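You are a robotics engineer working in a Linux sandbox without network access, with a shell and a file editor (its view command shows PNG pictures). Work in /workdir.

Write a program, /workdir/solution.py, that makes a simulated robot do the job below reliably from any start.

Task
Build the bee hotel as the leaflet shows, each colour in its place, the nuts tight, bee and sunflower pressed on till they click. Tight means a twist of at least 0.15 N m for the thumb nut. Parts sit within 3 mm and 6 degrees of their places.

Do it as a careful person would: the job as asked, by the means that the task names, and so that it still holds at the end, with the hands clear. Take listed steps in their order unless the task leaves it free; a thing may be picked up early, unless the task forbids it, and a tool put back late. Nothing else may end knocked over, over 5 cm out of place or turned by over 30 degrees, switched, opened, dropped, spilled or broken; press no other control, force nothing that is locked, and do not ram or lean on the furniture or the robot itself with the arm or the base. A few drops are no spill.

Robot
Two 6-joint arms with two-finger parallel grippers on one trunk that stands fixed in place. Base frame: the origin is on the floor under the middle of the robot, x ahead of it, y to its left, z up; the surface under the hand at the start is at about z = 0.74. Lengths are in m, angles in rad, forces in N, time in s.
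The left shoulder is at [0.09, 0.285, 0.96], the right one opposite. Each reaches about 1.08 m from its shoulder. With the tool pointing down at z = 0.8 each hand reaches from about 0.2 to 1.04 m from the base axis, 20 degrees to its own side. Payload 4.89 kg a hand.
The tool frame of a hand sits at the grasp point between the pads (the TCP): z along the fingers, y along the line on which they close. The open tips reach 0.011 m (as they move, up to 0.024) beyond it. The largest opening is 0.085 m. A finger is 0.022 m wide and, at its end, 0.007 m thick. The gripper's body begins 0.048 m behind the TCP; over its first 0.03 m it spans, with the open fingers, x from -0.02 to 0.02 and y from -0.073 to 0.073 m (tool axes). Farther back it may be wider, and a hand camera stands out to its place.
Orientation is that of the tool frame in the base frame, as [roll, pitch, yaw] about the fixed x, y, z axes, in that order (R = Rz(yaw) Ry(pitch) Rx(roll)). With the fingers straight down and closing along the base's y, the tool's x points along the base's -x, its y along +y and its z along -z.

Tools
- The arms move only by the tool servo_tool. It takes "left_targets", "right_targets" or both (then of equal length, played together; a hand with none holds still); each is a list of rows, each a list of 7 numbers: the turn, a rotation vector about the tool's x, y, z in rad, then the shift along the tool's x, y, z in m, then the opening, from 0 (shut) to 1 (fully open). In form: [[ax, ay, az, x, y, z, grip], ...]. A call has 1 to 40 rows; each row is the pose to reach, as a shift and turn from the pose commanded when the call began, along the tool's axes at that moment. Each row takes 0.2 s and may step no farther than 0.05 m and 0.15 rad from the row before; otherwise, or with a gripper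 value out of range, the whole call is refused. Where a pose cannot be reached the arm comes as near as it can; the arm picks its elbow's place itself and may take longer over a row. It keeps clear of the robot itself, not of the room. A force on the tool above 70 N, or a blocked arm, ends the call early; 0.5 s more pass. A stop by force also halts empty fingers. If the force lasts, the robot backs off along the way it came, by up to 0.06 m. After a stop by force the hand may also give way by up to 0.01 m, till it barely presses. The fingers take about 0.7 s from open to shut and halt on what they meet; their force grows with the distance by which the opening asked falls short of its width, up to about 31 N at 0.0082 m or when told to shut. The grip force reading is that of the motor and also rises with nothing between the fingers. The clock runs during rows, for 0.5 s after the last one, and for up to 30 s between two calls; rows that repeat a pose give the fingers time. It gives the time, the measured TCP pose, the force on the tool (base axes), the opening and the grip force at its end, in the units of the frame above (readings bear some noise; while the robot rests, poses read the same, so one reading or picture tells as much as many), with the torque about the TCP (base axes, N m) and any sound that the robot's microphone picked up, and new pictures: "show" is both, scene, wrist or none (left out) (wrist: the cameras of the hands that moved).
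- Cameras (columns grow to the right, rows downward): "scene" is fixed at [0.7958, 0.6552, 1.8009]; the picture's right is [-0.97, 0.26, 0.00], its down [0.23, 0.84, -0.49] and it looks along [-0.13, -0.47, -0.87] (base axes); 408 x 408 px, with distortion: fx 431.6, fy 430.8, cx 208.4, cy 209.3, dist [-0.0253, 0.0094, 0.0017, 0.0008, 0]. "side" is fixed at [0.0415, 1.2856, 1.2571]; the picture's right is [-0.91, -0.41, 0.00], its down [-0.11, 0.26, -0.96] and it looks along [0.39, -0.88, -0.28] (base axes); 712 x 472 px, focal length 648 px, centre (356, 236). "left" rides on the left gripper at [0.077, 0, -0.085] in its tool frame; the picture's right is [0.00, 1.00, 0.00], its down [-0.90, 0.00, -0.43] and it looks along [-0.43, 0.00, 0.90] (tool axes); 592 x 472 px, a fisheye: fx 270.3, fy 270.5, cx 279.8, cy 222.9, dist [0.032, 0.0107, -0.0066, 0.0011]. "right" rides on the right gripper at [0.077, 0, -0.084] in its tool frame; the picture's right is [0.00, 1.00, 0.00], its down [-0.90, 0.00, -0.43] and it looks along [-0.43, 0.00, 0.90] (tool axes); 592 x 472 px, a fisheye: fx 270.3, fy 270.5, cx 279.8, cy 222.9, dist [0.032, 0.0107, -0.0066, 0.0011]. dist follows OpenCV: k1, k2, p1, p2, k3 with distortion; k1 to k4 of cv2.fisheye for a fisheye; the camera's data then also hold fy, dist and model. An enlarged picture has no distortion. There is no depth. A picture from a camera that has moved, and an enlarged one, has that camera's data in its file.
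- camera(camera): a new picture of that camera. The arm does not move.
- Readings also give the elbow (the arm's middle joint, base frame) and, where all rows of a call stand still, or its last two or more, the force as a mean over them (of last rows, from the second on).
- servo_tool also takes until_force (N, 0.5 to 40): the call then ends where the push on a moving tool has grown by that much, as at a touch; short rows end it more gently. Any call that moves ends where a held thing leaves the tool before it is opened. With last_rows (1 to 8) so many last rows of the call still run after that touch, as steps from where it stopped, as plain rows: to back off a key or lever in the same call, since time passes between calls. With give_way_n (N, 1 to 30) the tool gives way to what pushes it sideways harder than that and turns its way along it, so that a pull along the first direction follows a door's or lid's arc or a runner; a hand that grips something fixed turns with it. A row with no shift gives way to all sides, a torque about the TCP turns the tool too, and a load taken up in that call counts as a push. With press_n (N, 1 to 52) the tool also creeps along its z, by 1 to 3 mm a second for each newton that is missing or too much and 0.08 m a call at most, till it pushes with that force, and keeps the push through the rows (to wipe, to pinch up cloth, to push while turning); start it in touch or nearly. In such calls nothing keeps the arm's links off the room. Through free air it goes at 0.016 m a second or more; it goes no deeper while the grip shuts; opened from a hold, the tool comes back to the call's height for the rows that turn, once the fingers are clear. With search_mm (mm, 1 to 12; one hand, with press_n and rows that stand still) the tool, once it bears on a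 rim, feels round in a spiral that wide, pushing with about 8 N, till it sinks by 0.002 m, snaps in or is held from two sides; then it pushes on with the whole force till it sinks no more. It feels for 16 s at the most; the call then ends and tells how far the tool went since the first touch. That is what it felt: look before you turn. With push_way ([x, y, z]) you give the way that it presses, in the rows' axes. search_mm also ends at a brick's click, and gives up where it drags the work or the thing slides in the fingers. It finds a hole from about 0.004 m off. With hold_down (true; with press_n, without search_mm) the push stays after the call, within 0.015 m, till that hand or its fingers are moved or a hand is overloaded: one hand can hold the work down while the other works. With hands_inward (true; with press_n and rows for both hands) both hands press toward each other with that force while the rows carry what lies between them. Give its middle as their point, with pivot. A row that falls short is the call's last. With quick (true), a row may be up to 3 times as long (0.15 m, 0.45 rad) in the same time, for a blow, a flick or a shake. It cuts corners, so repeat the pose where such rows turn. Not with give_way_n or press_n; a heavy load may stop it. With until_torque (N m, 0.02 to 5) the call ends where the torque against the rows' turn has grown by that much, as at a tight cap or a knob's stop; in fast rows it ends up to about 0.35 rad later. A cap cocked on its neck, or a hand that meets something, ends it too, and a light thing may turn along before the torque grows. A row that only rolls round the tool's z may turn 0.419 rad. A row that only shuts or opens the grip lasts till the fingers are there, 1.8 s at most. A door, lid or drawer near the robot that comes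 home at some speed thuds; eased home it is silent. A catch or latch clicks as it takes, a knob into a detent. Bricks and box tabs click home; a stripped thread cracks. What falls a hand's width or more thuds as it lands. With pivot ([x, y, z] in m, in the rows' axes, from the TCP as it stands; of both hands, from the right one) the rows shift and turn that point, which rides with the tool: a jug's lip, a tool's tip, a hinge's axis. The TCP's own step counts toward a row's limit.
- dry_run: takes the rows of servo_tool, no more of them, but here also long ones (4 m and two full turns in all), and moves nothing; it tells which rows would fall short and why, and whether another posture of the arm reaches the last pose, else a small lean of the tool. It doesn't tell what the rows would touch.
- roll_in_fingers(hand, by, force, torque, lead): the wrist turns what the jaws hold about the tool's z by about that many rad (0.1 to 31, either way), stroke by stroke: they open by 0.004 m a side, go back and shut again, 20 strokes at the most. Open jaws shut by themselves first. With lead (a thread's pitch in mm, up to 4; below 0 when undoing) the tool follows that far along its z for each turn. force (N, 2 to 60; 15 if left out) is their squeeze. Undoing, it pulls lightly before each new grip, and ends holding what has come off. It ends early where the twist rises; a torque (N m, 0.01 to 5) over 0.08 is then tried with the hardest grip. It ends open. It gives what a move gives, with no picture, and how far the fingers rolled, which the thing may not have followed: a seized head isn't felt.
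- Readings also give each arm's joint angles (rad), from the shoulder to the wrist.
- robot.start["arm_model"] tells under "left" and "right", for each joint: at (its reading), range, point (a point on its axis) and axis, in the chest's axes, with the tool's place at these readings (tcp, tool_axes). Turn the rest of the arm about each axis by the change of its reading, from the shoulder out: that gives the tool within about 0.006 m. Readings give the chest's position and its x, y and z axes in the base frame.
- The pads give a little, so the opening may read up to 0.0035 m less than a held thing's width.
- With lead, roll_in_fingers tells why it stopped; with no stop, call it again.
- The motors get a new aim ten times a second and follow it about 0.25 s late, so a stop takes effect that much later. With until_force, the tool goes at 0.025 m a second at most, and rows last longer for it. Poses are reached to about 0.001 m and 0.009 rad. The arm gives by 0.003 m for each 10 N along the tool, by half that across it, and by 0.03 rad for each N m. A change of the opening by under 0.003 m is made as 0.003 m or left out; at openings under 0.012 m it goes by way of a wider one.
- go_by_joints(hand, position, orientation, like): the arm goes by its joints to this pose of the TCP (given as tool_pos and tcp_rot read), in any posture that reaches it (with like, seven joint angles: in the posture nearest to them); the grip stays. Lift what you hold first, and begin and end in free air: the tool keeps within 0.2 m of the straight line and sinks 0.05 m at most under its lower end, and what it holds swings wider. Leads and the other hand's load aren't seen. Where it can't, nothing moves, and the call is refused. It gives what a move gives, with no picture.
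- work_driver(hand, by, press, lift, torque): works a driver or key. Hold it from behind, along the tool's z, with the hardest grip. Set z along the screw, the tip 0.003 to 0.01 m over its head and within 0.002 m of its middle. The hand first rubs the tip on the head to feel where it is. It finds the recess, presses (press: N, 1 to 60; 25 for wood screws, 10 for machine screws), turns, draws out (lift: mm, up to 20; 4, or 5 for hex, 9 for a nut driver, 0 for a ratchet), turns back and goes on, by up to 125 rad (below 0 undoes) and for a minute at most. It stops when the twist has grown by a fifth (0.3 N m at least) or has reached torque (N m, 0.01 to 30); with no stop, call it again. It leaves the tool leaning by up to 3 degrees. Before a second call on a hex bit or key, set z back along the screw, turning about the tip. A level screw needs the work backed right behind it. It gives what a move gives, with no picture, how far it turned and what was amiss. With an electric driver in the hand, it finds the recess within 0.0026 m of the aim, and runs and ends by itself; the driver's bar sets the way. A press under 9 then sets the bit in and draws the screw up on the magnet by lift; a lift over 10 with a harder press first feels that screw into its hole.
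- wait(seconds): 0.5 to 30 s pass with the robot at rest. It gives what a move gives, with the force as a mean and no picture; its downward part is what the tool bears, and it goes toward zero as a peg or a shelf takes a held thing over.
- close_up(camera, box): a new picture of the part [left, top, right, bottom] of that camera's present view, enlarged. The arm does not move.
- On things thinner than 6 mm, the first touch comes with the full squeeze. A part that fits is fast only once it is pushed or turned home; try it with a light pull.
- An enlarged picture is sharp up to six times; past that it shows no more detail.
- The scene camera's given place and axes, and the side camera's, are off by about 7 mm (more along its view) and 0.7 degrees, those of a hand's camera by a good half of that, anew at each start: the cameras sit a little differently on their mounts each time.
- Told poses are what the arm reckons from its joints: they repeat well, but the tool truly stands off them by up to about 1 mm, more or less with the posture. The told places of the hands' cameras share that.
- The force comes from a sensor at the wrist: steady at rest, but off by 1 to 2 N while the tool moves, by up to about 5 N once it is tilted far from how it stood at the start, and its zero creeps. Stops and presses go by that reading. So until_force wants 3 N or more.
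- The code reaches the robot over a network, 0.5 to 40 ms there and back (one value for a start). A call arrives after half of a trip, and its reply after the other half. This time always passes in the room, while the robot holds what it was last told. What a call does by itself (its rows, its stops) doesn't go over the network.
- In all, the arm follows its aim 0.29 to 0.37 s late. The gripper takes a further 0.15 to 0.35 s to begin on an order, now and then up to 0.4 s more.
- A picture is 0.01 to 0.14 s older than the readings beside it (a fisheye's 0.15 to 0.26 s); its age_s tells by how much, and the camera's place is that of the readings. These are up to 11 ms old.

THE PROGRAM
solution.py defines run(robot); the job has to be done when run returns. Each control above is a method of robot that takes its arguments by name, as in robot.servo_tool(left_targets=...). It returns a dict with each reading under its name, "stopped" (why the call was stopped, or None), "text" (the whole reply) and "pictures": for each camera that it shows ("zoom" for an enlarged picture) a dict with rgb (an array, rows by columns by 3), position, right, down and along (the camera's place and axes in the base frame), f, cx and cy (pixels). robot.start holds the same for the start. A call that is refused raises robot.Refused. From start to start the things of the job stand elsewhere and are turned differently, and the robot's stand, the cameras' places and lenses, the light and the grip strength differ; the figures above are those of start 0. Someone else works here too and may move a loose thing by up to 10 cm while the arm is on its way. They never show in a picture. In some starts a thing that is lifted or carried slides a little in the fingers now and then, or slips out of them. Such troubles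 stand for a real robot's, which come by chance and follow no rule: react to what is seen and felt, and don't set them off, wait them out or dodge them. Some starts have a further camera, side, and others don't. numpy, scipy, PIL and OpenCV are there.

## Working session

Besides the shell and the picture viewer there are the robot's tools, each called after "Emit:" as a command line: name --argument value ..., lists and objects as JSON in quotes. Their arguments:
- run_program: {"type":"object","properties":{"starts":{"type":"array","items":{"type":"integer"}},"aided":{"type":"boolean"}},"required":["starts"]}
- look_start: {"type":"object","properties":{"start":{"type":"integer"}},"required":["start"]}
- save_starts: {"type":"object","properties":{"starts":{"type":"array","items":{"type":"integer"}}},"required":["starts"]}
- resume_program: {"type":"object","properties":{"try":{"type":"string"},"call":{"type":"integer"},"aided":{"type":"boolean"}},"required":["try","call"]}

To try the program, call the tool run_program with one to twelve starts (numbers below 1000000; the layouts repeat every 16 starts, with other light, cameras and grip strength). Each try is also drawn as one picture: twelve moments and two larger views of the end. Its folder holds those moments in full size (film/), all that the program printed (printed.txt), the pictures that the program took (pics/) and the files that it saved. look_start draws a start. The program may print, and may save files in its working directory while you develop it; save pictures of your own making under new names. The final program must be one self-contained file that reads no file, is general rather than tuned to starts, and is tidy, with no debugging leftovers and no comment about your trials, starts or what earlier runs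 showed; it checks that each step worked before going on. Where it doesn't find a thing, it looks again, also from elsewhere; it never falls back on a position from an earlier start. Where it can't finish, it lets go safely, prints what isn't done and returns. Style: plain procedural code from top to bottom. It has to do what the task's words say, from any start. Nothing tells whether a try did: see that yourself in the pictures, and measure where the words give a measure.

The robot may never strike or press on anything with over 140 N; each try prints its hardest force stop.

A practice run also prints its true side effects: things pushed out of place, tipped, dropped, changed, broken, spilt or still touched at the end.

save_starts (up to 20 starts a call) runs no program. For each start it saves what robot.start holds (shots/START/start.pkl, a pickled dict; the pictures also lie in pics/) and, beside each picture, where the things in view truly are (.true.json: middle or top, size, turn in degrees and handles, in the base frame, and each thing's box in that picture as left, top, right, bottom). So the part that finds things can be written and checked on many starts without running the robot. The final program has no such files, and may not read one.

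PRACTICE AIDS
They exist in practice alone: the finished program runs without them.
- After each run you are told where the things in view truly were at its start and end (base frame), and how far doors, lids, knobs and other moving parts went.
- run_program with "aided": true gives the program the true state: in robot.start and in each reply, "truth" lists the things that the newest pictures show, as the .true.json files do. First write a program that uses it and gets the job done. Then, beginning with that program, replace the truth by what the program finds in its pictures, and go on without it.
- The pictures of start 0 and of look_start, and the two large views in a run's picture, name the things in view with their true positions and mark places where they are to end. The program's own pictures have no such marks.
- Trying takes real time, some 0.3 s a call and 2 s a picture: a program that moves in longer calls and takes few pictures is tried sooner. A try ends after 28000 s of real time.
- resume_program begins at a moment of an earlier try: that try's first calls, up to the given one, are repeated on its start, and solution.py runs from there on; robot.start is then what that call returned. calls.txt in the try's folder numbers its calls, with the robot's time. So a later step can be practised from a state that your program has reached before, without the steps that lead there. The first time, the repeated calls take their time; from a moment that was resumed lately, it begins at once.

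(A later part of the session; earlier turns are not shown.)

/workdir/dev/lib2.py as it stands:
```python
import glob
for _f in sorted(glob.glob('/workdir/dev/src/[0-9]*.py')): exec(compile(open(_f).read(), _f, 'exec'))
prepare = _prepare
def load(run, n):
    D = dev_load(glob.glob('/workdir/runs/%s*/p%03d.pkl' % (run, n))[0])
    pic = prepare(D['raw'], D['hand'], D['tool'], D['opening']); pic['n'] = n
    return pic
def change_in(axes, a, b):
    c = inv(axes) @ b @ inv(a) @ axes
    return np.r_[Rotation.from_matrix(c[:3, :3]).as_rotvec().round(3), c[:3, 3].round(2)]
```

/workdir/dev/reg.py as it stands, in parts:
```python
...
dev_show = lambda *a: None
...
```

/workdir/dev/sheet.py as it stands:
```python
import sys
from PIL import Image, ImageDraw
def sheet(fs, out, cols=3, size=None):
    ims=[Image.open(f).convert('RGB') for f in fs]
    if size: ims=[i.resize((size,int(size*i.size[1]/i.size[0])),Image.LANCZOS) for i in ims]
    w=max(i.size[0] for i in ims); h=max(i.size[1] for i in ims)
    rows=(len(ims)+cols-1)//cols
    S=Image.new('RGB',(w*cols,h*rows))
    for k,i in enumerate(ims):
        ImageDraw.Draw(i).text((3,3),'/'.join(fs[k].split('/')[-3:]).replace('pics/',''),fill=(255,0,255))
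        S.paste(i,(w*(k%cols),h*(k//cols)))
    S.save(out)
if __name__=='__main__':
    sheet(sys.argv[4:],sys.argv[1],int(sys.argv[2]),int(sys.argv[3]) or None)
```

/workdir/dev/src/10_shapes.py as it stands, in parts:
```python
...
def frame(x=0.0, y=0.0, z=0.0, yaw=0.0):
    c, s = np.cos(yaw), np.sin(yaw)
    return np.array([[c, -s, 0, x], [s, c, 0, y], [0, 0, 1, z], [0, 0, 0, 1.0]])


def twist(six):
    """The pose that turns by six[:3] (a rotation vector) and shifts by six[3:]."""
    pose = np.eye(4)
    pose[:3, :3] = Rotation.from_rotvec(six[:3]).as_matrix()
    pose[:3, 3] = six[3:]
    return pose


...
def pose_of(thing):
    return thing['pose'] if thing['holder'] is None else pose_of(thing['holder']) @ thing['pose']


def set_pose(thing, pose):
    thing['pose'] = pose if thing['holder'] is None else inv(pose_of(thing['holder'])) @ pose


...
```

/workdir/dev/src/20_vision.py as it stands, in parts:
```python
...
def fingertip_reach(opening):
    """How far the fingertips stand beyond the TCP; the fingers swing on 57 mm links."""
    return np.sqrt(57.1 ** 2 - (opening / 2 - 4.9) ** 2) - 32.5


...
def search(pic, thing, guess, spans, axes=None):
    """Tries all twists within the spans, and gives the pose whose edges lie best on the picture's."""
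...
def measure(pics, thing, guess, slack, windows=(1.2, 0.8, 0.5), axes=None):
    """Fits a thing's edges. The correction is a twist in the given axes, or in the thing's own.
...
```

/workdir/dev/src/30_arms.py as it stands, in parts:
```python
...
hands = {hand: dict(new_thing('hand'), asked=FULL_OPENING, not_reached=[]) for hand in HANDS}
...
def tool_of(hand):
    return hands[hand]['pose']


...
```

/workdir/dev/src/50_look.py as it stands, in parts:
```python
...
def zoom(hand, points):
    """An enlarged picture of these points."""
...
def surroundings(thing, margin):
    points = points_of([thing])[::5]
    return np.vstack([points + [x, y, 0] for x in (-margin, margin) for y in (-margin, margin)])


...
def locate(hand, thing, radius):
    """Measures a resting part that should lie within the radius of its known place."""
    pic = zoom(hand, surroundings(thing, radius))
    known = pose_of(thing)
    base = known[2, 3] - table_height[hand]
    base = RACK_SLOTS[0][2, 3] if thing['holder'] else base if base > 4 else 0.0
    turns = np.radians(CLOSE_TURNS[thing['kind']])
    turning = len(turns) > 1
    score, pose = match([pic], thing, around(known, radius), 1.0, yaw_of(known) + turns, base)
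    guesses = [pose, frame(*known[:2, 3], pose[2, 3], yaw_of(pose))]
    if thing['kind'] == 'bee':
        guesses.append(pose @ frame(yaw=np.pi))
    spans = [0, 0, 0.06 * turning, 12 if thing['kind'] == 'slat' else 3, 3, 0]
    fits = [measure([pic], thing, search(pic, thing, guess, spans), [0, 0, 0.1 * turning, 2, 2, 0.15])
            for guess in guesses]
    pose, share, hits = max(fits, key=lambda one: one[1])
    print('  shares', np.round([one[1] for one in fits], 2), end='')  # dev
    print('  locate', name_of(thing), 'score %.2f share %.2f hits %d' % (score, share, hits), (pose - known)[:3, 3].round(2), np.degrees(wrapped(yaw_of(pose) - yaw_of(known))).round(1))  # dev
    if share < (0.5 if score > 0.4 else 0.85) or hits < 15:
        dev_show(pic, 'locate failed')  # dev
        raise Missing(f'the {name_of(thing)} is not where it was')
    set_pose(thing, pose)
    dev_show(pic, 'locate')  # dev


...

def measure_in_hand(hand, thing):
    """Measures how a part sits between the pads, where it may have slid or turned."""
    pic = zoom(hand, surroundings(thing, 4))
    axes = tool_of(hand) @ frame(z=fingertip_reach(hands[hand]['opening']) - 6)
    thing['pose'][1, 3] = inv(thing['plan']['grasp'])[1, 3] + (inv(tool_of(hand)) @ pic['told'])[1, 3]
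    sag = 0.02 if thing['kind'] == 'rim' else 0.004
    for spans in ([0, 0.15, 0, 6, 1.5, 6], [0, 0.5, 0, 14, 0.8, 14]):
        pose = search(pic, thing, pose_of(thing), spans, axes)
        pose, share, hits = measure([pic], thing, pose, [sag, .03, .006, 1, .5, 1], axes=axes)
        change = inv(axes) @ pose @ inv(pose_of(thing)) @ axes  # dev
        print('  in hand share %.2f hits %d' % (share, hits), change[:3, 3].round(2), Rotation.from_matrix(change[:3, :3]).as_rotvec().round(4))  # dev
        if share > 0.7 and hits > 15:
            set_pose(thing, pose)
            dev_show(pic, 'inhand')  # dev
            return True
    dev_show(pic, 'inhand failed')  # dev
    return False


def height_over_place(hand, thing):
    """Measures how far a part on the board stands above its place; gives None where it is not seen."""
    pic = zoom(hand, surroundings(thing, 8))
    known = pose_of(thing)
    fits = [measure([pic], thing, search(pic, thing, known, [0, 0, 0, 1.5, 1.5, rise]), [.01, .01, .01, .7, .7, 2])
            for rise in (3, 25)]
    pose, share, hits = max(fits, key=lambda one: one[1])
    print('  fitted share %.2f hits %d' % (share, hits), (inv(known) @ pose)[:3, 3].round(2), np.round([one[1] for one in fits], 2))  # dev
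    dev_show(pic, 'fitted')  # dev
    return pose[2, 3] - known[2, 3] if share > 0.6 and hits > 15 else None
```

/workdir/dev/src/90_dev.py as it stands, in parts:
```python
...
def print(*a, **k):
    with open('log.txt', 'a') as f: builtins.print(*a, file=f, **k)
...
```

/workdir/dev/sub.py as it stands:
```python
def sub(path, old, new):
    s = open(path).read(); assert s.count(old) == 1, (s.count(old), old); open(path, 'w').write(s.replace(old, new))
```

```bash
cd /workdir; cat dev/src/40_plan.py dev/src/45_leaflet.py; cat dev/src/65_fallen.py
```

```text
# ---------------------------------------------------------------- planning a grasp

# width: between the pads.  top, tips: heights of the part and of the fingertips on it.  spare: extra opening.
# seats: frames on the part whose y the fingers close along.  turns: that leave the part looking the same.
ALL_ROUND = np.radians(range(0, 360, 15))
ANY_SIDE = [frame(yaw=a) for a in ALL_ROUND]
BOTH_WAYS = [frame(), frame(yaw=np.pi)]
GRIPS = {
    'cane': dict(width=23.6, top=55.0, tips=39.0, spare=14, seats=ANY_SIDE, turns=ALL_ROUND),
    'slat': dict(width=10.0, top=66.0, tips=46.0, spare=11, seats=BOTH_WAYS, turns=[0]),
    'rim': dict(width=32.0, top=9.0, tips=1.8, spare=14, turns=[0],
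                seats=[frame(*polar(62, a), 0, np.radians(a + b)) for a in range(0, 360, 60) for b in (90, -90)]),
    'nut': dict(width=25.8, top=14.0, tips=4.5, spare=12, seats=ANY_SIDE, turns=ALL_ROUND),
    'sunflower': dict(width=15.0, top=15.5, tips=5.5, spare=12, seats=ANY_SIDE, turns=np.radians(range(0, 360, 36))),
    'bee': dict(width=18.0, top=15.0, tips=2.0, spare=12, seats=BOTH_WAYS, turns=[0]),
    'board': dict(width=6.0, top=90.0, tips=62.0, spare=20, turns=[0],
                  seats=[frame(*stud) @ side for stud in STUDS for side in ANY_SIDE[::2]]),
}
TILTS = (0.0, 0.15, -0.15, 0.3, -0.3, 0.45, -0.45, 0.6, -0.6, 0.75, -0.75)
MOST_TILT = 0.85
HOVER = 55.0                 # the fingertips' height over a part while the camera looks at it
LETTING_GO = 7.0             # how much wider than the part the fingers open to leave it


def grasp_at(kind, seat, tilt):
    """The tool's pose in the part's frame, with the lowest corner of a pad at the height meant for the tips."""
    grip = GRIPS[kind]
    pivot = grip['tips'] + 6 * np.cos(tilt) + 11 * abs(np.sin(tilt))
    return seat @ frame(4 * tilt, 0, pivot) @ pointing_down(0, tilt) @ frame(z=6 - fingertip_reach(grip['width']))


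def depth_of(thing):
    """How far down a part's sides the fingers reach."""
    return GRIPS[thing['kind']]['top'] - GRIPS[thing['kind']]['tips']


def release_height(thing):
    """Green canes go between others, so the fingers stay above those and let them slide the last bit."""
    return 56.8 - GRIPS['cane']['tips'] if thing['colour'] == 'green' else 0.0


def cost_at(hand, tool, opening, points, rise):
    """How awkward a pose, and the way up from it, is: infinite where it is out of reach or too tight."""
    if not (reaches(hand, tool, 3) and reaches(hand, raised(tool, rise), 3)):
        return np.inf
    gap = clearance(hand, tool, gripper_boxes(opening), points)
    _, stretch, roll, _ = posture(hand, tool)
    if gap < 1.0:
        return np.inf
    failures = sum(norm(pose[:2, 3] - tool[:2, 3]) < 45 and norm(pose[:3, :3] - tool[:3, :3]) < 0.5
                   for pose in hands[hand]['not_reached'])
    return 10 / gap + (roll / 3) ** 4 + (stretch / LONGEST_STRETCH) ** 30 + 5 * failures


def share_unseen(thing, tool):
    """The share of a part's top that other things hide from the camera just before the grasp."""
    points = points_of([thing])
    points = points[points[:, 2] > points[:, 2].max() - 8][::4]
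    eye = carried(raised(tool, depth_of(thing) + 6), CAMERA_PLACE)
    unseen = np.zeros(len(points), bool)
    for other in resting_things():
        if other is not thing and norm(pose_of(other)[:2, 3] - eye[:2]) < 260:
            unseen |= hidden(points, eye, pose_of(other), SHAPES[other['kind']]['bodies'], 1.0)
    return unseen.mean()


def cheapest_plan(thing, targets, tilts):
    """The best hand and grasp to bring a part to one of the target poses, and the turn that it gets there."""
    kind, grip, start = thing['kind'], GRIPS[thing['kind']], pose_of(thing)
    points = points_of([other for other in resting_things() if other is not thing])
    middle = first('board')['pose'][:3, 3]
    best = dict(cost=np.inf)
    for tilt in tilts:
        for hand in HANDS:
            known = {}
            for seat in grip['seats']:
                grasp = grasp_at(kind, seat, tilt)
                taking = 8 * abs(tilt)
                if taking < best['cost']:
                    taking += cost_at(hand, start @ grasp, grip['width'] + grip['spare'], points, CARRY_HEIGHT)
                if taking < best['cost']:
                    taking += 8 * share_unseen(thing, start @ grasp)
                for target in targets if taking < best['cost'] else ():
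                    for turn in grip['turns']:
                        tool = target @ frame(yaw=turn) @ grasp
                        key = tuple(tool.round(3).ravel() + 0.0)
                        if key not in known:
                            offset = tool[:2, 3] - middle[:2]
                            known[key] = 0.3 * (1 - offset @ tool[:2, 0] / max(30, norm(offset))) + cost_at(
                                hand, raised(tool, release_height(thing)), grip['width'] + LETTING_GO, points,
                                table_height[hand] + CARRY_HEIGHT - target[2, 3])
                        if taking + known[key] < best['cost']:
                            best = dict(cost=taking + known[key], hand=hand, thing=thing, seat=seat,
                                        grasp=grasp, width=grip['width'], turn=turn)
                            best['tilt'] = tilt  # dev
    return best


def free_spots(thing):
    """Poses on the table, within easy reach of both hands if possible, with room all round."""
    points = points_of([other for other in resting_things() if other is not thing])[::3, :2]
    table = first('table')['pose']
    size = norm(points_of([new_thing(thing['kind'])])[:, :2], axis=1).max()
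    spots = []
    for x in np.arange(-400 + size + 50, 200, 25) + table[0, 3]:
        for y in np.arange(-400, 401, 25):
            room = norm(points - [x, y], axis=1).min() - size
            farthest = max(norm(state['shoulder'][:2] - [x, y]) for state in hands.values())
            if room > 25 and x > 380:
                spots.append((min(room, 80) - max(0.0, farthest - 820), x, y))
    return [frame(x, y, table[2, 3], yaw_of(pose_of(thing))) for _, x, y in sorted(spots, reverse=True)[:3]]


def plan_for(parts, place):
    """Chooses one of the like parts, and a plan that fits it or else first sets it down within better reach."""
    tilts = TILTS[:1] if parts[0]['kind'] == 'nut' else TILTS[:7]
    plans = []
    for thing in sorted(parts, key=lambda part: pose_of(part)[0, 3]):
        plans.append(dict(cheapest_plan(thing, [first('board')['pose'] @ place], tilts), direct=True))
        if plans[-1]['cost'] < 6:
            return plans[-1]
    for thing in parts if min(plan['cost'] for plan in plans) > 12 else ():
        relay = cheapest_plan(thing, free_spots(thing), TILTS)
        plans.append(dict(relay, cost=relay['cost'] + 8 + 100 * thing['moves'], direct=False))
    best = min(plans, key=lambda plan: plan['cost'])
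    if best['cost'] > 300:
        raise Trouble(f'no hand can bring a {name_of(parts[0])} to its place')
    return best


# ---------------------------------------------------------------- what the leaflet shows

CANE_FLOOR, GROOVE_FLOOR = 16.0, 6.0
RIM_SEAT = GROOVE_FLOOR + 66
RIM_TOP = RIM_SEAT + 9

# In the leaflet's order: the kind and colour of each part, and its place in the board's frame.
STEPS = (
    [('cane', 'brown', frame(0, 0, CANE_FLOOR))]
    + [('cane', colour, frame(*polar(29, first_angle + a), CANE_FLOOR))
       for colour, first_angle in (('beige', 0), ('green', 60)) for a in (0, 120, 240)]
    + [('slat', colour, frame(*polar(65.5, first_angle + a), GROOVE_FLOOR, np.radians(first_angle + a + 90)))
       for colour, first_angle in (('yellow', 0), ('white', 60)) for a in (0, 120, 240)]
    + [('rim', None, frame(0, 0, RIM_SEAT))]
    + [('nut', None, frame(*stud, RIM_TOP)) for stud in STUDS]
    + [('sunflower', None, frame(*PEGS[1], RIM_TOP)), ('bee', None, frame(*PEGS[0], RIM_TOP))])


# ---------------------------------------------------------------- standing up a part that has fallen

# Where a part can be pinched, however it lies: a frame on it whose y the fingers close along, and the width there.
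SLAT_FACES = [(frame(x, 0, 52) @ way, 10.0) for x in (-20, 0, 20) for way in BOTH_WAYS]
SLAT_EDGES = [(frame(x, 0, 33) @ twist([angle, 0, 0, 0, 0, 0]), 66.0)
              for x in (-20, 20) for angle in (np.pi / 2, -np.pi / 2)]
PINCHES = {
    'cane': [(frame(z=z) @ side, 23.6) for z in (28, 40) for side in ANY_SIDE],
    'slat': SLAT_FACES + SLAT_EDGES,
    'rim': [(raised(seat, 6), 32.0) for seat in GRIPS['rim']['seats']],
    'nut': [(raised(side, z), 25.8) for z in (9, 6.2) for side in ANY_SIDE],
    'sunflower': [(raised(side, 10), 15.0) for side in ANY_SIDE]
    + [(frame(z=3, yaw=np.radians(a + 90)), 37.0) for a in range(0, 360, 36)],
    'bee': [(raised(way, 7), 18.0) for way in BOTH_WAYS]
    + [(frame(z=6, yaw=np.pi / 2) @ way, 32.0) for way in BOTH_WAYS],
}
PINCH_SPARE = 13.0


def pinch_at(seat, width, angle):
    return seat @ pointing_down(0, angle) @ frame(z=7 - fingertip_reach(width))


def cheapest_pinch(thing):
    """The best way to take a part as it lies; one that lets the same hand stand it up counts as better."""
    points, floor = points_of(resting_things()), points_of([thing])[:, 2].min()
    points = points[norm(points - middle_of(thing), axis=1) < 450]
    options = []
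    for pose in (thing['pose'] @ flip for flip in same_ways_up(thing)):
        for (seat, width), angle in itertools.product(PINCHES[thing['kind']], ALL_ROUND):
            tool = pose @ pinch_at(seat, width, angle)
            rise = max(0.0, floor + 1.5 - corners_of(tool, gripper_boxes(width)[:2])[:, 2].min())
            if tilt_of(tool) < MOST_TILT and rise * np.cos(tilt_of(tool)) < 5:
                grasp = inv(pose) @ raised(tool, rise)
                short = max(0.0, tilt_of(grasp) - MOST_TILT)
                cost = 3 * tilt_of(tool) ** 2 + 3 * tilt_of(grasp) + 30 * short + 8 * abs(tool[2, 1])
                options += [dict(cost=cost, hand=hand, thing=thing, pose=pose, grasp=grasp, width=width)
                            for hand in HANDS]
    best = dict(cost=np.inf)
    for plan in sorted(options, key=lambda one: one['cost']):
        for back in (0, 20, 45):
            if plan['cost'] < best['cost']:
                tool = plan['pose'] @ plan['grasp'] @ frame(z=-back)
                plan['cost'] += cost_at(plan['hand'], tool, plan['width'] + PINCH_SPARE, points, 80)
        best = min(best, plan, key=lambda one: one['cost'])
    return best


def pinch(plan):
    """Comes at a fallen part along the fingers, after another look, and shuts them on it."""
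    hand, thing = plan['hand'], plan['thing']
    thing['pose'] = plan['pose']
    print('pinch', name_of(thing), hand, plan['width'], 'cost %.1f tilt %.2f after %.2f' % (plan['cost'], tilt_of(plan['pose'] @ plan['grasp']), tilt_of(plan['grasp'])))  # dev
    travel(hand, thing['pose'] @ plan['grasp'] @ frame(z=-45), plan['width'] + PINCH_SPARE)
    pic, axes = zoom(hand, surroundings(thing, 8)), frame(*middle_of(thing))
    pose = search(pic, thing, thing['pose'], [0, 0, 0.05, 3, 3, 0], axes)
    pose, share, hits = measure([pic], thing, pose, [0, 0, .02, 1, 1, 0], axes=axes)
    print('  relook share %.2f hits %d' % (share, hits), (pose - thing['pose'])[:3, 3].round(2))  # dev
    dev_show(pic, 'relook')  # dev
    if share < 0.5 and hits > 0:
        raise Missing(f'the fallen {name_of(thing)} is not where it was')
    thing['pose'] = pose
    move(hand, pose @ plan['grasp'] @ frame(z=-38), 3.0)
    shut_on(plan)


def drag_clear(thing):
    """Presses the shut fingertips on a part that is hemmed in, and slides it toward free room."""
    own, points = points_of([thing]), points_of([other for other in resting_things() if other is not thing])
    in_the_way = cKDTree(points[points[:, 2] > own[:, 2].min() + 3])
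    shift = max((np.r_[polar(35, bearing), 0] for bearing in range(0, 360, 15)),
                key=lambda way: sum(in_the_way.query(own + part * way)[0].min() for part in (0.25, 0.5, 1)))
    middle = middle_of(thing)
    top = own[norm(own[:, :2] - middle[:2], axis=1) < 14][:, 2].max()
    tools = [frame(*middle[:2], top + fingertip_reach(0)) @ pointing_down(yaw) for yaw in ALL_ROUND]
    costs = {(hand, k): sum(cost_at(hand, frame(*part * shift) @ tool, 0, points, 80) for part in (0, 0.5, 1))
             for hand in HANDS for k, tool in enumerate(tools) if not load_of(hands[hand])}
    hand, k = min(costs, key=costs.get)
    if costs[hand, k] == np.inf:
        raise Trouble(f'no hand can get at the fallen {name_of(thing)}')
    print('drag', name_of(thing), hand, shift.round())  # dev
    travel(hand, raised(tools[k], 25), 0.0)
    if move(hand, raised(tools[k], -10), 2.0, until_force=4)['stopped']:
        move(hand, frame(*shift) @ tool_of(hand), 3.0, press_n=6)
    move(hand, raised(tool_of(hand), 30), 5.0)
    return middle + shift


def hand_over(giver, thing):
    """Passes a slat that is held by its edges to the other hand, which takes it by its faces."""
    taker, side = other_hand(giver), 1 if giver == 'left' else -1
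    giver_points = np.vstack([body(oblong(*box[:4]), *box[4:])['points'] for box in gripper_boxes(FULL_OPENING)])
    points = points_of(resting_things())
    meeting = raised(free_spots(thing)[0], 150)[:3, 3]
    best = dict(cost=np.inf)
    for flip, (seat, width), tilt, yaw in itertools.product(same_ways_up(thing), SLAT_FACES, TILTS, (0, 0.5, -0.5)):
        held, grasp = thing['pose'] @ flip, pinch_at(seat, width, tilt)
        turn = Rotation.align_vectors([[0, -side, -1], [0, side, -1]], [held[2, :3], grasp[:3, 2]])[0]
        pose = frame(*meeting, yaw) @ twist([*turn.as_rotvec(), 0, 0, 0]) @ frame(*-extent_of(thing)[0])
        cost = abs(tilt) + abs(yaw)
        if cost < best['cost']:
            cost += 5 * cost_at(taker, pose @ grasp, width + 24, carried(pose @ inv(held), giver_points), 0)
        for hand, tool in ((giver, pose @ inv(held)), (taker, pose @ grasp)):
            if cost < best['cost']:
                cost += cost_at(hand, tool, FULL_OPENING, points, 0) + cost_at(hand, tool @ frame(z=-70), 0, points, 0)
        if cost < best['cost']:
            best = dict(cost=cost, hand=taker, thing=thing, pose=pose, held=held, grasp=grasp, width=width)
            best['note'] = seat[:3, 3], tilt, yaw  # dev
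    if best['cost'] == np.inf:
        raise Trouble('the hands find no place to meet')
    print('hand over', round(best['cost'], 1), best['note'], meeting.round())  # dev
    travel(giver, best['pose'] @ inv(best['held']))
    measure_in_hand(giver, thing)
    thing['pose'] = min((thing['pose'] @ flip for flip in same_ways_up(thing)),
                        key=lambda pose: norm(pose - best['held']))
    thing['plan']['grasp'] = inv(thing['pose'])
    hands[taker]['asked'] = best['width'] + 24
    play(taker, way_to(taker, pose_of(thing) @ best['grasp'] @ frame(z=-70)))
    try:
        shut_on(best)
        note_held(best)
    finally:
        empty = taker if load_of(hands[giver]) else giver
        set_opening(empty, hands[empty]['opening'] + 19)
        move(empty, tool_of(empty) @ frame(z=-70), 8.0)


def stand_up_one():
    """Takes a step toward having the fallen parts upright on the table, and looks at what came of it."""
    thing = next((one for one in things if one['fallen'] and one['holder']), None)
    for hand, state in hands.items():
        for other in load_of(state):
            if other is not thing:
                set_down(hand, other)
    if thing is None:
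        fallen = sorted((one for one in things if one['fallen']), key=lambda one: -middle_of(one)[2])
        plan = min((cheapest_pinch(one) for one in fallen), key=lambda one: one['cost'])
        thing = plan.get('thing', fallen[0])
        if plan['cost'] < np.inf:
            pinch(plan)
            lift(plan)
    if thing['holder'] is None:
        spot = drag_clear(thing)
    else:
        if thing['plan']['width'] == SLAT_EDGES[0][1]:
            hand_over(thing['plan']['hand'], thing)
        set_down(thing['plan']['hand'], thing)
        spot = middle_of(thing)
    if not examine(thing, spot):
        forget(thing)
        raise Missing(f'the {name_of(thing)} is not where it was left')
```

```bash
cd /workdir; cat dev/yawstat.py; cat dev/gstat.py; cat dev/sub.py; cat dev/reg2.py; cat dev/build.sh
```

```text
import sys, re
exec(open('/workdir/dev/lib2.py').read())
for f in sorted(glob.glob('/workdir/runs/%s*/log.txt' % sys.argv[1])):
    run_ = f.split('/')[-2]; L = open(f).read().split('\n'); kind = None; out=[]
    for i, l in enumerate(L):
        if l.startswith(('pick', 'pinch')): kind = re.search('cane|slat|rim|nut|sunflower|bee|board', l).group(0)
        for mode in ('in hand','fitted'):
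          if (' ' + mode + ' ') in l and 'share' in l and '(v' in L[i + 1] and kind == sys.argv[2]:
            n = int(re.search(r'v(\d+)', L[i + 1]).group(1))
            D = dev_load('/workdir/runs/%s/p%03d.pkl' % (run_, n)); pic = prepare(D['raw'], D['hand'], D['tool'], D['opening'])
            thing = first(kind); known = pose_of(thing)
            axes = known @ frame(z=8)
            pose = search(pic, thing, known, [0, 0, .2, 3, 2, 2], axes)
            pose, share, hits = measure([pic], thing, pose, [.01, .02, .1, 1, 1, 1], axes=axes)
            d = inv(known) @ pose
            out.append('%s %.2f yaw %+.1f %s' % (mode[:3], share, np.degrees(yaw_of(d)), d[:3,3].round(1)))
    builtins.print(run_[:3], run_[9:], ' | '.join(out))
import re, collections, numpy as np
for m in ('locate','inhand','fitted','hotel'):
    D=collections.defaultdict(list); low=[]
    for l in open('/tmp/g_%s.txt'%m):
        a=l.split(); 
        try: new=float(re.findall(r'share (\d\S+)', l.split('|')[1])[-1])
        except Exception: print('??',l[:200]); continue
        sc=re.search(r'score (\S+)',l); old=float(a[4])
        if new<0.78 or 'FAIL' in l or (sc and float(sc.group(1))<0.42 and a[2]!='bee'): low.append(l.strip()[:170])
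        else: D[a[2]].append((old,new,float(sc.group(1)) if sc else 0))
    print('==',m)
    for k,v in D.items(): v=np.array(v); print('  ',k,len(v),'old min/mean',v[:,0].min(),v[:,0].mean().round(2),'new',v[:,1].min(),v[:,1].mean().round(2),'score',np.percentile(v[:,2],[0,5,50]).round(2))
    print('\n'.join(low))
def sub(path, old, new):
    s = open(path).read(); assert s.count(old) == 1, (s.count(old), old); open(path, 'w').write(s.replace(old, new))
import sys, re, time
exec(open('/workdir/dev/lib2.py').read())
print = lambda *a, **k: None
os.chdir('/workdir/pics')
for f in sorted(glob.glob('/workdir/runs/%s*/ex*.pkl' % sys.argv[1])):
    E = pickle.load(open(f, 'rb')); run_ = f.split('/')[-2]
    old = [l for l in open(f.rsplit('/', 1)[0] + '/log.txt') if '(x%03d ' % E['ns'][-1] in l]
    if not old or not re.search(sys.argv[2], run_ + old[0]): continue
    pics = [load(run_ + '/..//' + run_, n) if False else None for n in E['ns']]
    pics = []
    for n in E['ns']:
        D = dev_load('/workdir/runs/%s/p%03d.pkl' % (run_, n)); pic = prepare(D['raw'], D['hand'], D['tool'], D['opening']); pic['n'] = n; pics.append(pic)
    thing = things[E['at']]; t0 = time.process_time()
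    if E['spot'][2] > 815 and 'white' in old[0] and abs(E['spot'][1]) > 360: continue
    pose, share, hits = fit_stray(pics, thing, E['spot'])
    o = re.search(r'examine (.*) share (\S+) hits (\d+) middle \[(.*?)\] lean (\S+)', old[0])
    if pose is None: builtins.print(run_, E['ns'][-1], o.group(1), o.group(2), '-> none'); continue
    thing['pose'] = pose; m = middle_of(thing) - [0, 0, table_height['left']]
    builtins.print(run_[4:], E['ns'][-1], o.group(1), o.group(2), '-> %.2f' % share, hits, m.round(1), 'moved %.1f' % norm(m - np.array(o.group(4).split(), float)), 'lean %.2f' % lean_of(pose), 'good %d/%d' % (sum(x[1] > share - .06 for x in DEV['fits']), len(DEV['fits'])), '%.1fs' % (time.process_time() - t0))
    if len(sys.argv) > 3: dev_examined(pics, thing, E['spot'], pose, share, hits)
#!/bin/bash
# build.sh [dev [extra.py] | final]
cd /workdir/dev
if [ "$1" = final ]; then cat src/[0-8]*.py | grep -v '# dev$' > ../solution.py
else cat src/[0-9]*.py $2 > ../solution.py; fi
python3 -m py_compile ../solution.py && wc -l ../solution.py; rm -rf ../__pycache__
```

```bash
cd /workdir; (python3 dev/yawstat.py '02[4567]' bee > /tmp/yb.txt 2>&1 & python3 dev/yawstat.py '02[4567]' sunflower > /tmp/ys.txt 2>&1; wait); cat /tmp/yb.txt /tmp/ys.txt; nproc; free -m
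```

```text
024 41 in  0.94 yaw -0.2 [-0.3  0.2 -1.1] | fit 0.91 yaw -0.6 [ 0.9 -0.4  0.7]
024 43 in  0.96 yaw -0.8 [ 2.  -0.6 -0.5] | fit 0.92 yaw -0.4 [ 0.4 -0.2  0.7]
024 45 
024 46 in  0.92 yaw -0.7 [-0.3 -0.3 -0.5] | fit 0.83 yaw +0.2 [ 0.6  0.5 -0.1]
024 47 in  0.94 yaw -0.0 [-0.4  0.  -0.5] | fit 0.87 yaw +0.5 [ 0.8 -0.1  0.3]
024 49 in  0.98 yaw -0.1 [-0.   0.1 -0.2] | fit 0.93 yaw -0.1 [ 1.  -0.8  1.1]
024 51 in  0.82 yaw +0.3 [-0.2  0.9 -1. ] | fit 0.84 yaw +0.0 [ 0.6 -0.3 -0.8]
024 53 in  0.73 yaw -0.1 [-0.8  0.1 -0.8] | in  0.96 yaw -0.7 [-0.  -1.5 -0.5] | fit 0.93 yaw -0.7 [ 0.4 -0.4  0.6]
025 0 
025 2 in  0.91 yaw +1.1 [-1.4  2.1  0. ] | in  0.93 yaw +0.1 [ 1.4 -2.7 -0.3] | in  1.00 yaw +0.7 [-0.3  0.2 -1.5]
025 5 in  0.91 yaw -0.6 [0.5 2.  0.5] | in  0.77 yaw +0.8 [-0.3 -1.4 -0.6]
025 7 in  0.87 yaw -0.4 [0.3 2.1 1.5] | in  0.98 yaw +2.7 [-0.3 -0.1 -1.4]
026 0 in  0.77 yaw -3.5 [ 0.7  0.1 -0.6]
026 12 in  0.90 yaw +1.2 [-0.9  0.6 -0.1]
026 3 in  0.88 yaw -0.3 [ 0.2 -0.1 -1.3] | in  0.90 yaw +6.1 [-0.4  1.5  0.6] | in  0.97 yaw +0.0 [-0.5  0.9  0. ] | in  0.88 yaw -0.3 [-1.  -0.1  0.7]
026 7 in  0.94 yaw +3.3 [-1.   1.3 -0.4]
027 54 in  0.92 yaw +4.8 [-0.5  0.2  0.5] | fit 0.86 yaw +5.7 [0.3 0.5 0.3]
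027 55 in  0.88 yaw +0.3 [-1.1 -0.3 -0.3] | fit 0.80 yaw -0.1 [0.5 0.2 0.3]
027 56 in  0.92 yaw +1.4 [-0.8  0.  -0.8] | fit 0.83 yaw +1.3 [1.1 0.1 0.1]
027 57 in  0.93 yaw +0.1 [-0.6 -0.6 -1.3] | fit 0.85 yaw -0.6 [ 0.5 -0.8 -0.2]
027 58 in  0.94 yaw -0.2 [ 0.2 -0.  -0.1] | fit 0.80 yaw +0.8 [0.3 0.1 0.2]
027 59 in  0.98 yaw +0.5 [-1.5  0.3 -0.3] | fit 0.90 yaw +0.7 [ 0.8 -0.1  1.3]
027 60 
027 61 in  0.90 yaw -0.2 [-0.9  0.2 -0.2] | fit 0.89 yaw -0.3 [1.  0.3 0. ]
024 41 in  1.00 yaw -0.8 [ 0.1 -0.   0.2] | fit 0.97 yaw -1.0 [-0.5 -0.2  0.5]
024 43 in  1.00 yaw -0.4 [0.1 0.2 0.1] | fit 0.95 yaw -0.2 [-0.1 -0.2 -0. ]
024 45 
024 46 in  1.00 yaw +0.1 [-0.1 -0.   0.1] | fit 0.96 yaw -0.1 [-0.1  0.5  0.2]
024 47 in  1.00 yaw -0.3 [ 0.6 -1.   0.1] | in  1.00 yaw -0.2 [-0.4 -0.2  0.3] | in  1.00 yaw -0.2 [-0.1  0.   0.2] | in  1.00 yaw -0.2 [0.  0.1 0.1] | in  1.00 yaw -0.1 [-0.1 -0.   0. ] | in  1.00 yaw -0.2 [ 0.  -0.3 -0.1] | fit 0.93 yaw -0.9 [-1.1 -0.3  0.6]
024 49 in  1.00 yaw +0.2 [0.5 0.1 0.2] | fit 0.98 yaw -0.1 [-0.6  0.   0.2]
024 51 in  1.00 yaw +0.4 [ 0.2 -0.2  0. ] | in  1.00 yaw +0.1 [-0.   0.1 -0.1] | fit 0.94 yaw -0.3 [ 0.  -0.6 -0. ]
024 53 in  1.00 yaw +0.0 [-0.1 -0.3  0.1] | fit 0.97 yaw -0.5 [-0.5 -0.2 -0.1]
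025 0 in  0.83 yaw -1.4 [ 2.4 -0.9 -0.5]
025 2 in  0.73 yaw -0.1 [-0.6  0.4 -1.2]
025 5 
025 7 in  0.85 yaw +3.2 [ 1.2  1.1 -1.1]
026 0 in  0.91 yaw +2.4 [-0.5 -1.  -1.6]
026 12 
026 3 
026 7 in  0.76 yaw -0.0 [-1.1 -0.3 -0.6]
027 54 in  1.00 yaw -0.1 [0.4 0.1 0.4] | fit 0.98 yaw +0.1 [-0.7  0.5 -0.3]
027 55 in  1.00 yaw -0.4 [0.  0.2 0. ] | fit 0.95 yaw -0.4 [-0.6 -0.6 -0. ]
027 56 in  1.00 yaw -0.2 [-0.   0.2  0.3] | fit 0.97 yaw -0.5 [-1.1  0.4  0.2]
027 57 in  0.97 yaw +0.1 [-0.2 -0.1  0. ] | in  1.00 yaw -0.1 [ 0.2  0.5 -0.4] | fit 0.98 yaw +0.1 [ 0.  -0.4 -0.2]
027 58 in  1.00 yaw +1.2 [0.4 0.2 0.3] | fit 0.97 yaw +0.7 [-0.8  0.1  0.1]
027 59 in  1.00 yaw -0.2 [-0.4  0.1  0.2] | in  1.00 yaw -0.2 [ 0.1 -0.2 -0. ] | fit 0.98 yaw -0.6 [-0.2  0.3 -0.5]
027 60 
027 61 in  1.00 yaw -1.6 [-1.9 -0.4  0.8] | in  1.00 yaw -1.3 [-0.1  0.1  0.1] | in  1.00 yaw -0.9 [-0.4 -0.   0.3] | in  1.00 yaw -0.7 [ 0.1 -0.1  0. ] | fit 0.97 yaw -0.7 [-0.6  0.4 -0.5]
2
               total        used        free      shared  buff/cache   available
Mem:            3984         397        2982          13         875        3587
Swap:              0           0           0
```

```bash
cd /workdir; cp -r dev/src dev/src_old6; python3 - <<'EOF'
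import sys; sys.path.insert(0,'dev')
from sub import sub
p='dev/src/50_look.py'
s=open(p).read()
a=s.index('def measure_in_hand'); b=s.index('def height_over_place')
s=s[:a]+'''def measure_in_hand(hand, thing):
    """Measures how a part sits between the pads, where it may have slid or turned."""
    pic, tool = zoom(hand, surroundings(thing, 4)), tool_of(hand)
    level = np.arctan(tool[2, 0] / tool[2, 2])
    axes = tool @ frame(z=fingertip_reach(hands[hand]['opening']) - 6) @ twist([0, level, 0, 0, 0, 0])
    thing['pose'][1, 3] = inv(thing['plan']['grasp'])[1, 3] + (inv(tool) @ pic['told'])[1, 3]
    sag = 0.02 if thing['kind'] == 'rim' else 0.004
    swivel = 0.12 if thing['kind'] in ('bee', 'sunflower') else 0.0
    fits = []
    for spans, handicap in (([0, 0.15, swivel, 6, 1.5, 6], 0.0), ([0, 0.5, 0, 14, 0.8, 14], 0.08)):
        pose = search(pic, thing, pose_of(thing), spans, axes)
        pose, share, hits = measure([pic], thing, pose, [sag, .03, .006 + swivel / 2, 1, .5, 1], axes=axes)
        change = inv(axes) @ pose @ inv(pose_of(thing)) @ axes  # dev
        print('  in hand share %.2f hits %d' % (share, hits), change[:3, 3].round(2), Rotation.from_matrix(change[:3, :3]).as_rotvec().round(4))  # dev
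        if share - handicap > 0.6 and hits > 15:
            fits.append((share - handicap, pose))
            if share > 0.8:
                break
    if fits:
        set_pose(thing, max(fits, key=lambda one: one[0])[1])
    dev_show(pic, 'inhand' if fits else 'inhand failed')  # dev


'''+s[b:]
open(p,'w').write(s)
sub(p,"if share < (0.5 if score > 0.4 else 0.85) or hits < 15:","if share < (0.4 if score > 0.4 else 0.85) or hits < 15:")
EOF
grep -n "measure_in_hand" dev/src/*.py; cat dev/lib2.py | head -30; dev/build.sh dev
(time python3 dev/reg.py "in hand" '02[47]' 'bee|sunflower|rim|nut' > /tmp/g_a.txt 2>&1 & time python3 dev/reg.py "in hand" '02[47]' 'cane|slat' > /tmp/g_b.txt 2>&1; wait); grep -E "bee|sunfl|rim" /tmp/g_a.txt | cut -c1-220
```

```text
dev/src/50_look.py:190:def measure_in_hand(hand, thing):
dev/src/60_handle.py:111:    measure_in_hand(hand, thing)
dev/src/65_fallen.py:113:    measure_in_hand(giver, thing)
dev/src/70_fit.py:23:        measure_in_hand(hand, thing)
import glob
for _f in sorted(glob.glob('/workdir/dev/src/[0-9]*.py')): exec(compile(open(_f).read(), _f, 'exec'))
prepare = _prepare
def load(run, n):
    D = dev_load(glob.glob('/workdir/runs/%s*/p%03d.pkl' % (run, n))[0])
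    pic = prepare(D['raw'], D['hand'], D['tool'], D['opening']); pic['n'] = n
    return pic
def change_in(axes, a, b):
    c = inv(axes) @ b @ inv(a) @ axes
    return np.r_[Rotation.from_matrix(c[:3, :3]).as_rotvec().round(3), c[:3, 3].round(2)]
1943 ../solution.py
024_start41 114 rim old 0.95 |   in hand share 0.95 hits 184 [ 0.31  0.02 -0.1 ] [ 0.0001 -0.0009  0.0013]
024_start41 143 sunflower old 1.00 |   in hand share 1.00 hits 33 [-0.43 -0.07  0.21] [-0.     -0.0022  0.0145]
024_start41 148 bee old 0.92 |   in hand share 0.92 hits 47 [-0.06 -0.25  0.66] [0.0006 0.0161 0.0004]
024_start43 100 rim old 0.90 |   in hand share 0.94 hits 183 [-0.3  -0.12 -0.35] [-0.0001 -0.0023 -0.0009]
024_start43 136 sunflower old 1.00 |   in hand share 1.00 hits 38 [-0.04  0.29 -0.15] [-0.0004 -0.0022  0.0065]
024_start43 141 bee old 0.96 |   in hand share 0.96 hits 53 [2.14 0.19 0.37] [-0.0008 -0.0052  0.013 ]
024_start45 111 rim old 0.95 |   in hand share 0.95 hits 184 [ 0.08 -0.06  0.07] [ 0.001  -0.0013  0.003 ]
024_start46 94 rim old 0.92 |   in hand share 0.92 hits 180 [-0.09 -0.03 -0.  ] [-0.0007 -0.0013  0.0001]
024_start46 145 sunflower old 1.00 |   in hand share 1.00 hits 37 [ 0.07  0.02 -0.08] [ 0.0001  0.0035 -0.0024]
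024_start46 151 bee old 0.98 |   in hand share 0.96 hits 48 [-0.35  0.06  0.37] [-0.0014  0.0322  0.0114]
024_start47 95 rim old 0.83 |   in hand share 0.92 hits 178 [ 0.12 -0.11  0.68] [0.0008 0.0008 0.0007]
024_start47 127 sunflower old 1.00 |   in hand share 1.00 hits 33 [-1.06 -0.09  0.18] [0.0002 0.0024 0.0049]
024_start47 129 sunflower old 1.00 |   in hand share 1.00 hits 31 [ 0.13 -0.15 -0.01] [0.0002 0.0004 0.0031]
024_start47 131 sunflower old 1.00 |   in hand share 1.00 hits 31 [ 0.07 -0.21 -0.17] [ 0.0003 -0.0007  0.0032]
024_start47 133 sunflower old 1.00 |   in hand share 1.00 hits 32 [-0.03 -0.12 -0.13] [0.0002 0.0013 0.0026]
024_start47 135 sunflower old 1.00 |   in hand share 1.00 hits 31 [ 0.08 -0.12  0.  ] [ 0.0002 -0.0002  0.0022]
024_start47 137 sunflower old 1.00 |   in hand share 1.00 hits 32 [-0.12 -0.16  0.08] [0.0003 0.0013 0.0032]
024_start47 142 bee old 0.96 |   in hand share 0.96 hits 49 [-0.21 -0.17  0.08] [-0.0005  0.0309  0.004 ]
024_start49 97 rim old 0.80 |   in hand share 0.85 hits 153 [ 0.24 -0.15 -0.2 ] [ 0.0025 -0.0014 -0.0003]
024_start49 130 sunflower old 1.00 |   in hand share 1.00 hits 33 [-0.55 -0.09 -0.21] [ 0.0001  0.0003 -0.0027]
024_start49 135 bee old 0.98 |   in hand share 0.98 hits 55 [-0.02 -0.09  0.38] [-0.0005 -0.0074  0.0022]
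024_start51 134 rim old 0.95 |   in hand share 0.96 hits 186 [-0.19 -0.11 -0.14] [-0.0043 -0.002   0.0014]
024_start51 164 sunflower old 1.00 |   in hand share 1.00 hits 36 [ 0.14 -0.03 -0.31] [ 0.      0.0056 -0.0072]
024_start51 166 sunflower old 1.00 |   in hand share 1.00 hits 37 [-0.01 -0.12  0.06] [ 0.0001  0.0014 -0.0022]
024_start51 171 bee old 0.93 |   in hand share 0.93 hits 51 [ 0.22 -0.75  0.41] [ 0.      0.0219 -0.0063]
024_start53 113 rim old 0.91 |   in hand share 0.93 hits 173 [-0.5  -0.63 -0.09] [-0.0028 -0.002   0.0088]
024_start53 143 sunflower old 1.00 |   in hand share 1.00 hits 38 [ 0.17 -0.18 -0.1 ] [-0.0001  0.0045  0.    ]
024_start53 148 bee old 0.85 |   in hand share 0.87 hits 45 [-0.81 -0.23  1.17] [-0.0001 -0.0282 -0.0016]
024_start53 151 bee old 0.93 |   in hand share 0.96 hits 54 [0.11 0.03 0.44] [ 0.0006 -0.0101  0.0121]
027_start54 95 rim old 0.85 |   in hand share 0.90 hits 166 [-0.02 -0.03  0.06] [-0.0008 -0.0013  0.0019]
027_start54 127 sunflower old 1.00 |   in hand share 1.00 hits 32 [-0.42  0.09 -0.37] [-0.      0.0014  0.0017]
027_start54 132 bee old 0.70 |   in hand share 0.72 hits 36 [-0.62 -0.19  0.17] [-0.0005 -0.0692 -0.093 ]   in hand share 0.88 hits 43 [ 1.79 -0.51 -3.75] [-0.0006 -0.1184 -0.0283]
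027_start55 97 rim old 0.94 |   in hand share 0.94 hits 180 [ 0.13 -0.11 -0.26] [-0.0008 -0.0033  0.    ]
027_start55 133 sunflower old 1.00 |   in hand share 1.00 hits 33 [-0.38 -0.12  0.28] [-0.0003  0.0009  0.0071]
027_start55 139 bee old 0.92 |   in hand share 0.92 hits 47 [-0.97  0.01 -0.11] [ 0.0014  0.0319 -0.0032]
027_start56 101 rim old 0.84 |   in hand share 0.89 hits 172 [ 0.28 -0.08 -0.08] [ 0.     -0.0023  0.0006]
027_start56 150 sunflower old 1.00 |   in hand share 1.00 hits 38 [ 0.07  0.2  -0.26] [-0.0002  0.0033  0.0034]
027_start56 155 bee old 0.94 |   in hand share 0.96 hits 48 [-0.38  0.01  0.06] [-0.0001  0.0321 -0.0247]
027_start57 95 rim old 0.89 |   in hand share 0.91 hits 166 [0.18 0.22 0.49] [-0.0014 -0.0009 -0.0023]
027_start57 125 sunflower old 1.00 |   in hand share 1.00 hits 35 [ 0.4   0.03 -0.31] [-0.      0.0021  0.0005]
027_start57 127 sunflower old 1.00 |   in hand share 1.00 hits 35 [-0.3   0.14  0.18] [-0.0003 -0.002   0.001 ]
027_start57 132 bee old 0.87 |   in hand share 0.85 hits 47 [-0.26  0.45  0.77] [-0.0004  0.0117  0.0002]
027_start58 97 rim old 0.84 |   in hand share 0.92 hits 176 [-0.23 -0.25 -0.05] [-0.0024  0.0007  0.0009]
027_start58 134 sunflower old 1.00 |   in hand share 1.00 hits 34 [-0.46  0.03 -0.34] [-0.     -0.0021 -0.0203]
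027_start58 159 bee old 0.94 |   in hand share 0.96 hits 49 [ 0.36  0.   -0.22] [-0.0012  0.0317  0.0052]
027_start59 138 rim old 0.80 |   in hand share 0.97 hits 180 [-1.66 -0.21  2.88] [ 0.0046 -0.0011  0.0009]
027_start59 150 rim old 0.89 |   in hand share 0.95 hits 180 [ 0.04 -0.01  0.24] [-0.0002 -0.0034  0.009 ]
027_start59 186 sunflower old 1.00 |   in hand share 1.00 hits 38 [ 0.36 -0.12 -0.19] [0.0001 0.0003 0.0037]
027_start59 188 sunflower old 1.00 |   in hand share 1.00 hits 37 [-0.09 -0.13  0.05] [ 0.0001 -0.0002  0.0028]
027_start59 194 bee old 0.95 |   in hand share 0.96 hits 49 [-1.53 -0.09  0.47] [ 0.0002 -0.0066 -0.0064]
027_start61 111 rim old 0.77 |   in hand share 0.96 hits 192 [ 0.32 -0.25  0.35] [0.0026 0.0002 0.0016]
027_start61 224 sunflower old 0.95 |   in hand share 1.00 hits 37 [ 1.86 -0.16 -0.88] [0.0003 0.008  0.0273]
027_start61 226 sunflower old 1.00 |   in hand share 1.00 hits 37 [ 0.26 -0.21 -0.06] [ 0.     -0.0165  0.0217]
027_start61 228 sunflower old 1.00 |   in hand share 1.00 hits 37 [ 0.34 -0.16 -0.34] [0.0001 0.0056 0.0146]
027_start61 230 sunflower old 1.00 |   in hand share 1.00 hits 38 [-0.29 -0.24  0.21] [0.0001 0.0036 0.011 ]
027_start61 235 bee old 0.76 |   in hand share 0.76 hits 38 [-0.98  0.06  0.26] [-0.0001 -0.0036  0.0028]   in hand share 0.76 hits 38 [-0.98  0.06  0.26] [-0.0001 -0.0036  0.0028]
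real	2m21.730s
user	2m16.041s
sys	0m0.433s

real	3m6.452s
user	5m57.906s
sys	0m1.397s
```

```bash
cd /workdir; grep -n -A28 "^pick bee" runs/027_start54/log.txt | cut -c1-200; ls runs/027_start54 | grep -E "13[0-5]"; python3 dev/sheet.py pics/b54.png 3 480 runs/027_start54/v13[0-4]*.jpg
```

```text
378:pick bee right 0.0 4.8 True [ 778. -302.]
379-  shares [0.94 0.94 0.4 ]  locate bee score 0.99 share 0.94 hits 75 [0.65 1.16 0.61] 9.2
380-      (v130 call 511)
381-  shares [0.82 0.84 0.4 ]  locate bee score 0.88 share 0.84 hits 67 [ 0.13  0.1  -0.04] -0.7
382-      (v131 call 513)
383-  shut 18.9 36.4 [-0.2  0.4  0.4] [-0.59 -0.16  0.2 ]
384-  in hand share 0.70 hits 37 [-0.82 -0.63  0.66] [ 0.0005 -0.0255 -0.0022]
385-  in hand share 0.70 hits 35 [ 1.97 -0.62 -4.19] [ 0.0009 -0.1153 -0.0013]
386-      (v132 call 518)
387-  hotel share 0.90 hits 367 [-0.73 -0.14 -0.13] -0.22 [0.0023 0.0001]
388-      (v133 call 519)
389-  lowered False [-0.89 -0.2   9.93] [0.1 0.8 0.1]
390-  lowered False [0.65 0.12 0.02] [-1.   1.1  4.3]
391-    [call 522] heard: snap
392-  fitted share 0.67 hits 43 [-0.23  0.21 -0.84] [0.67 0.67]
393-      (v134 call 525)
394-The bee hotel is built.
p130.pkl
p131.pkl
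p132.pkl
p133.pkl
p134.pkl
state0131.pkl
v130.jpg
v131.jpg
v132.jpg
v133.jpg
v134.jpg
```

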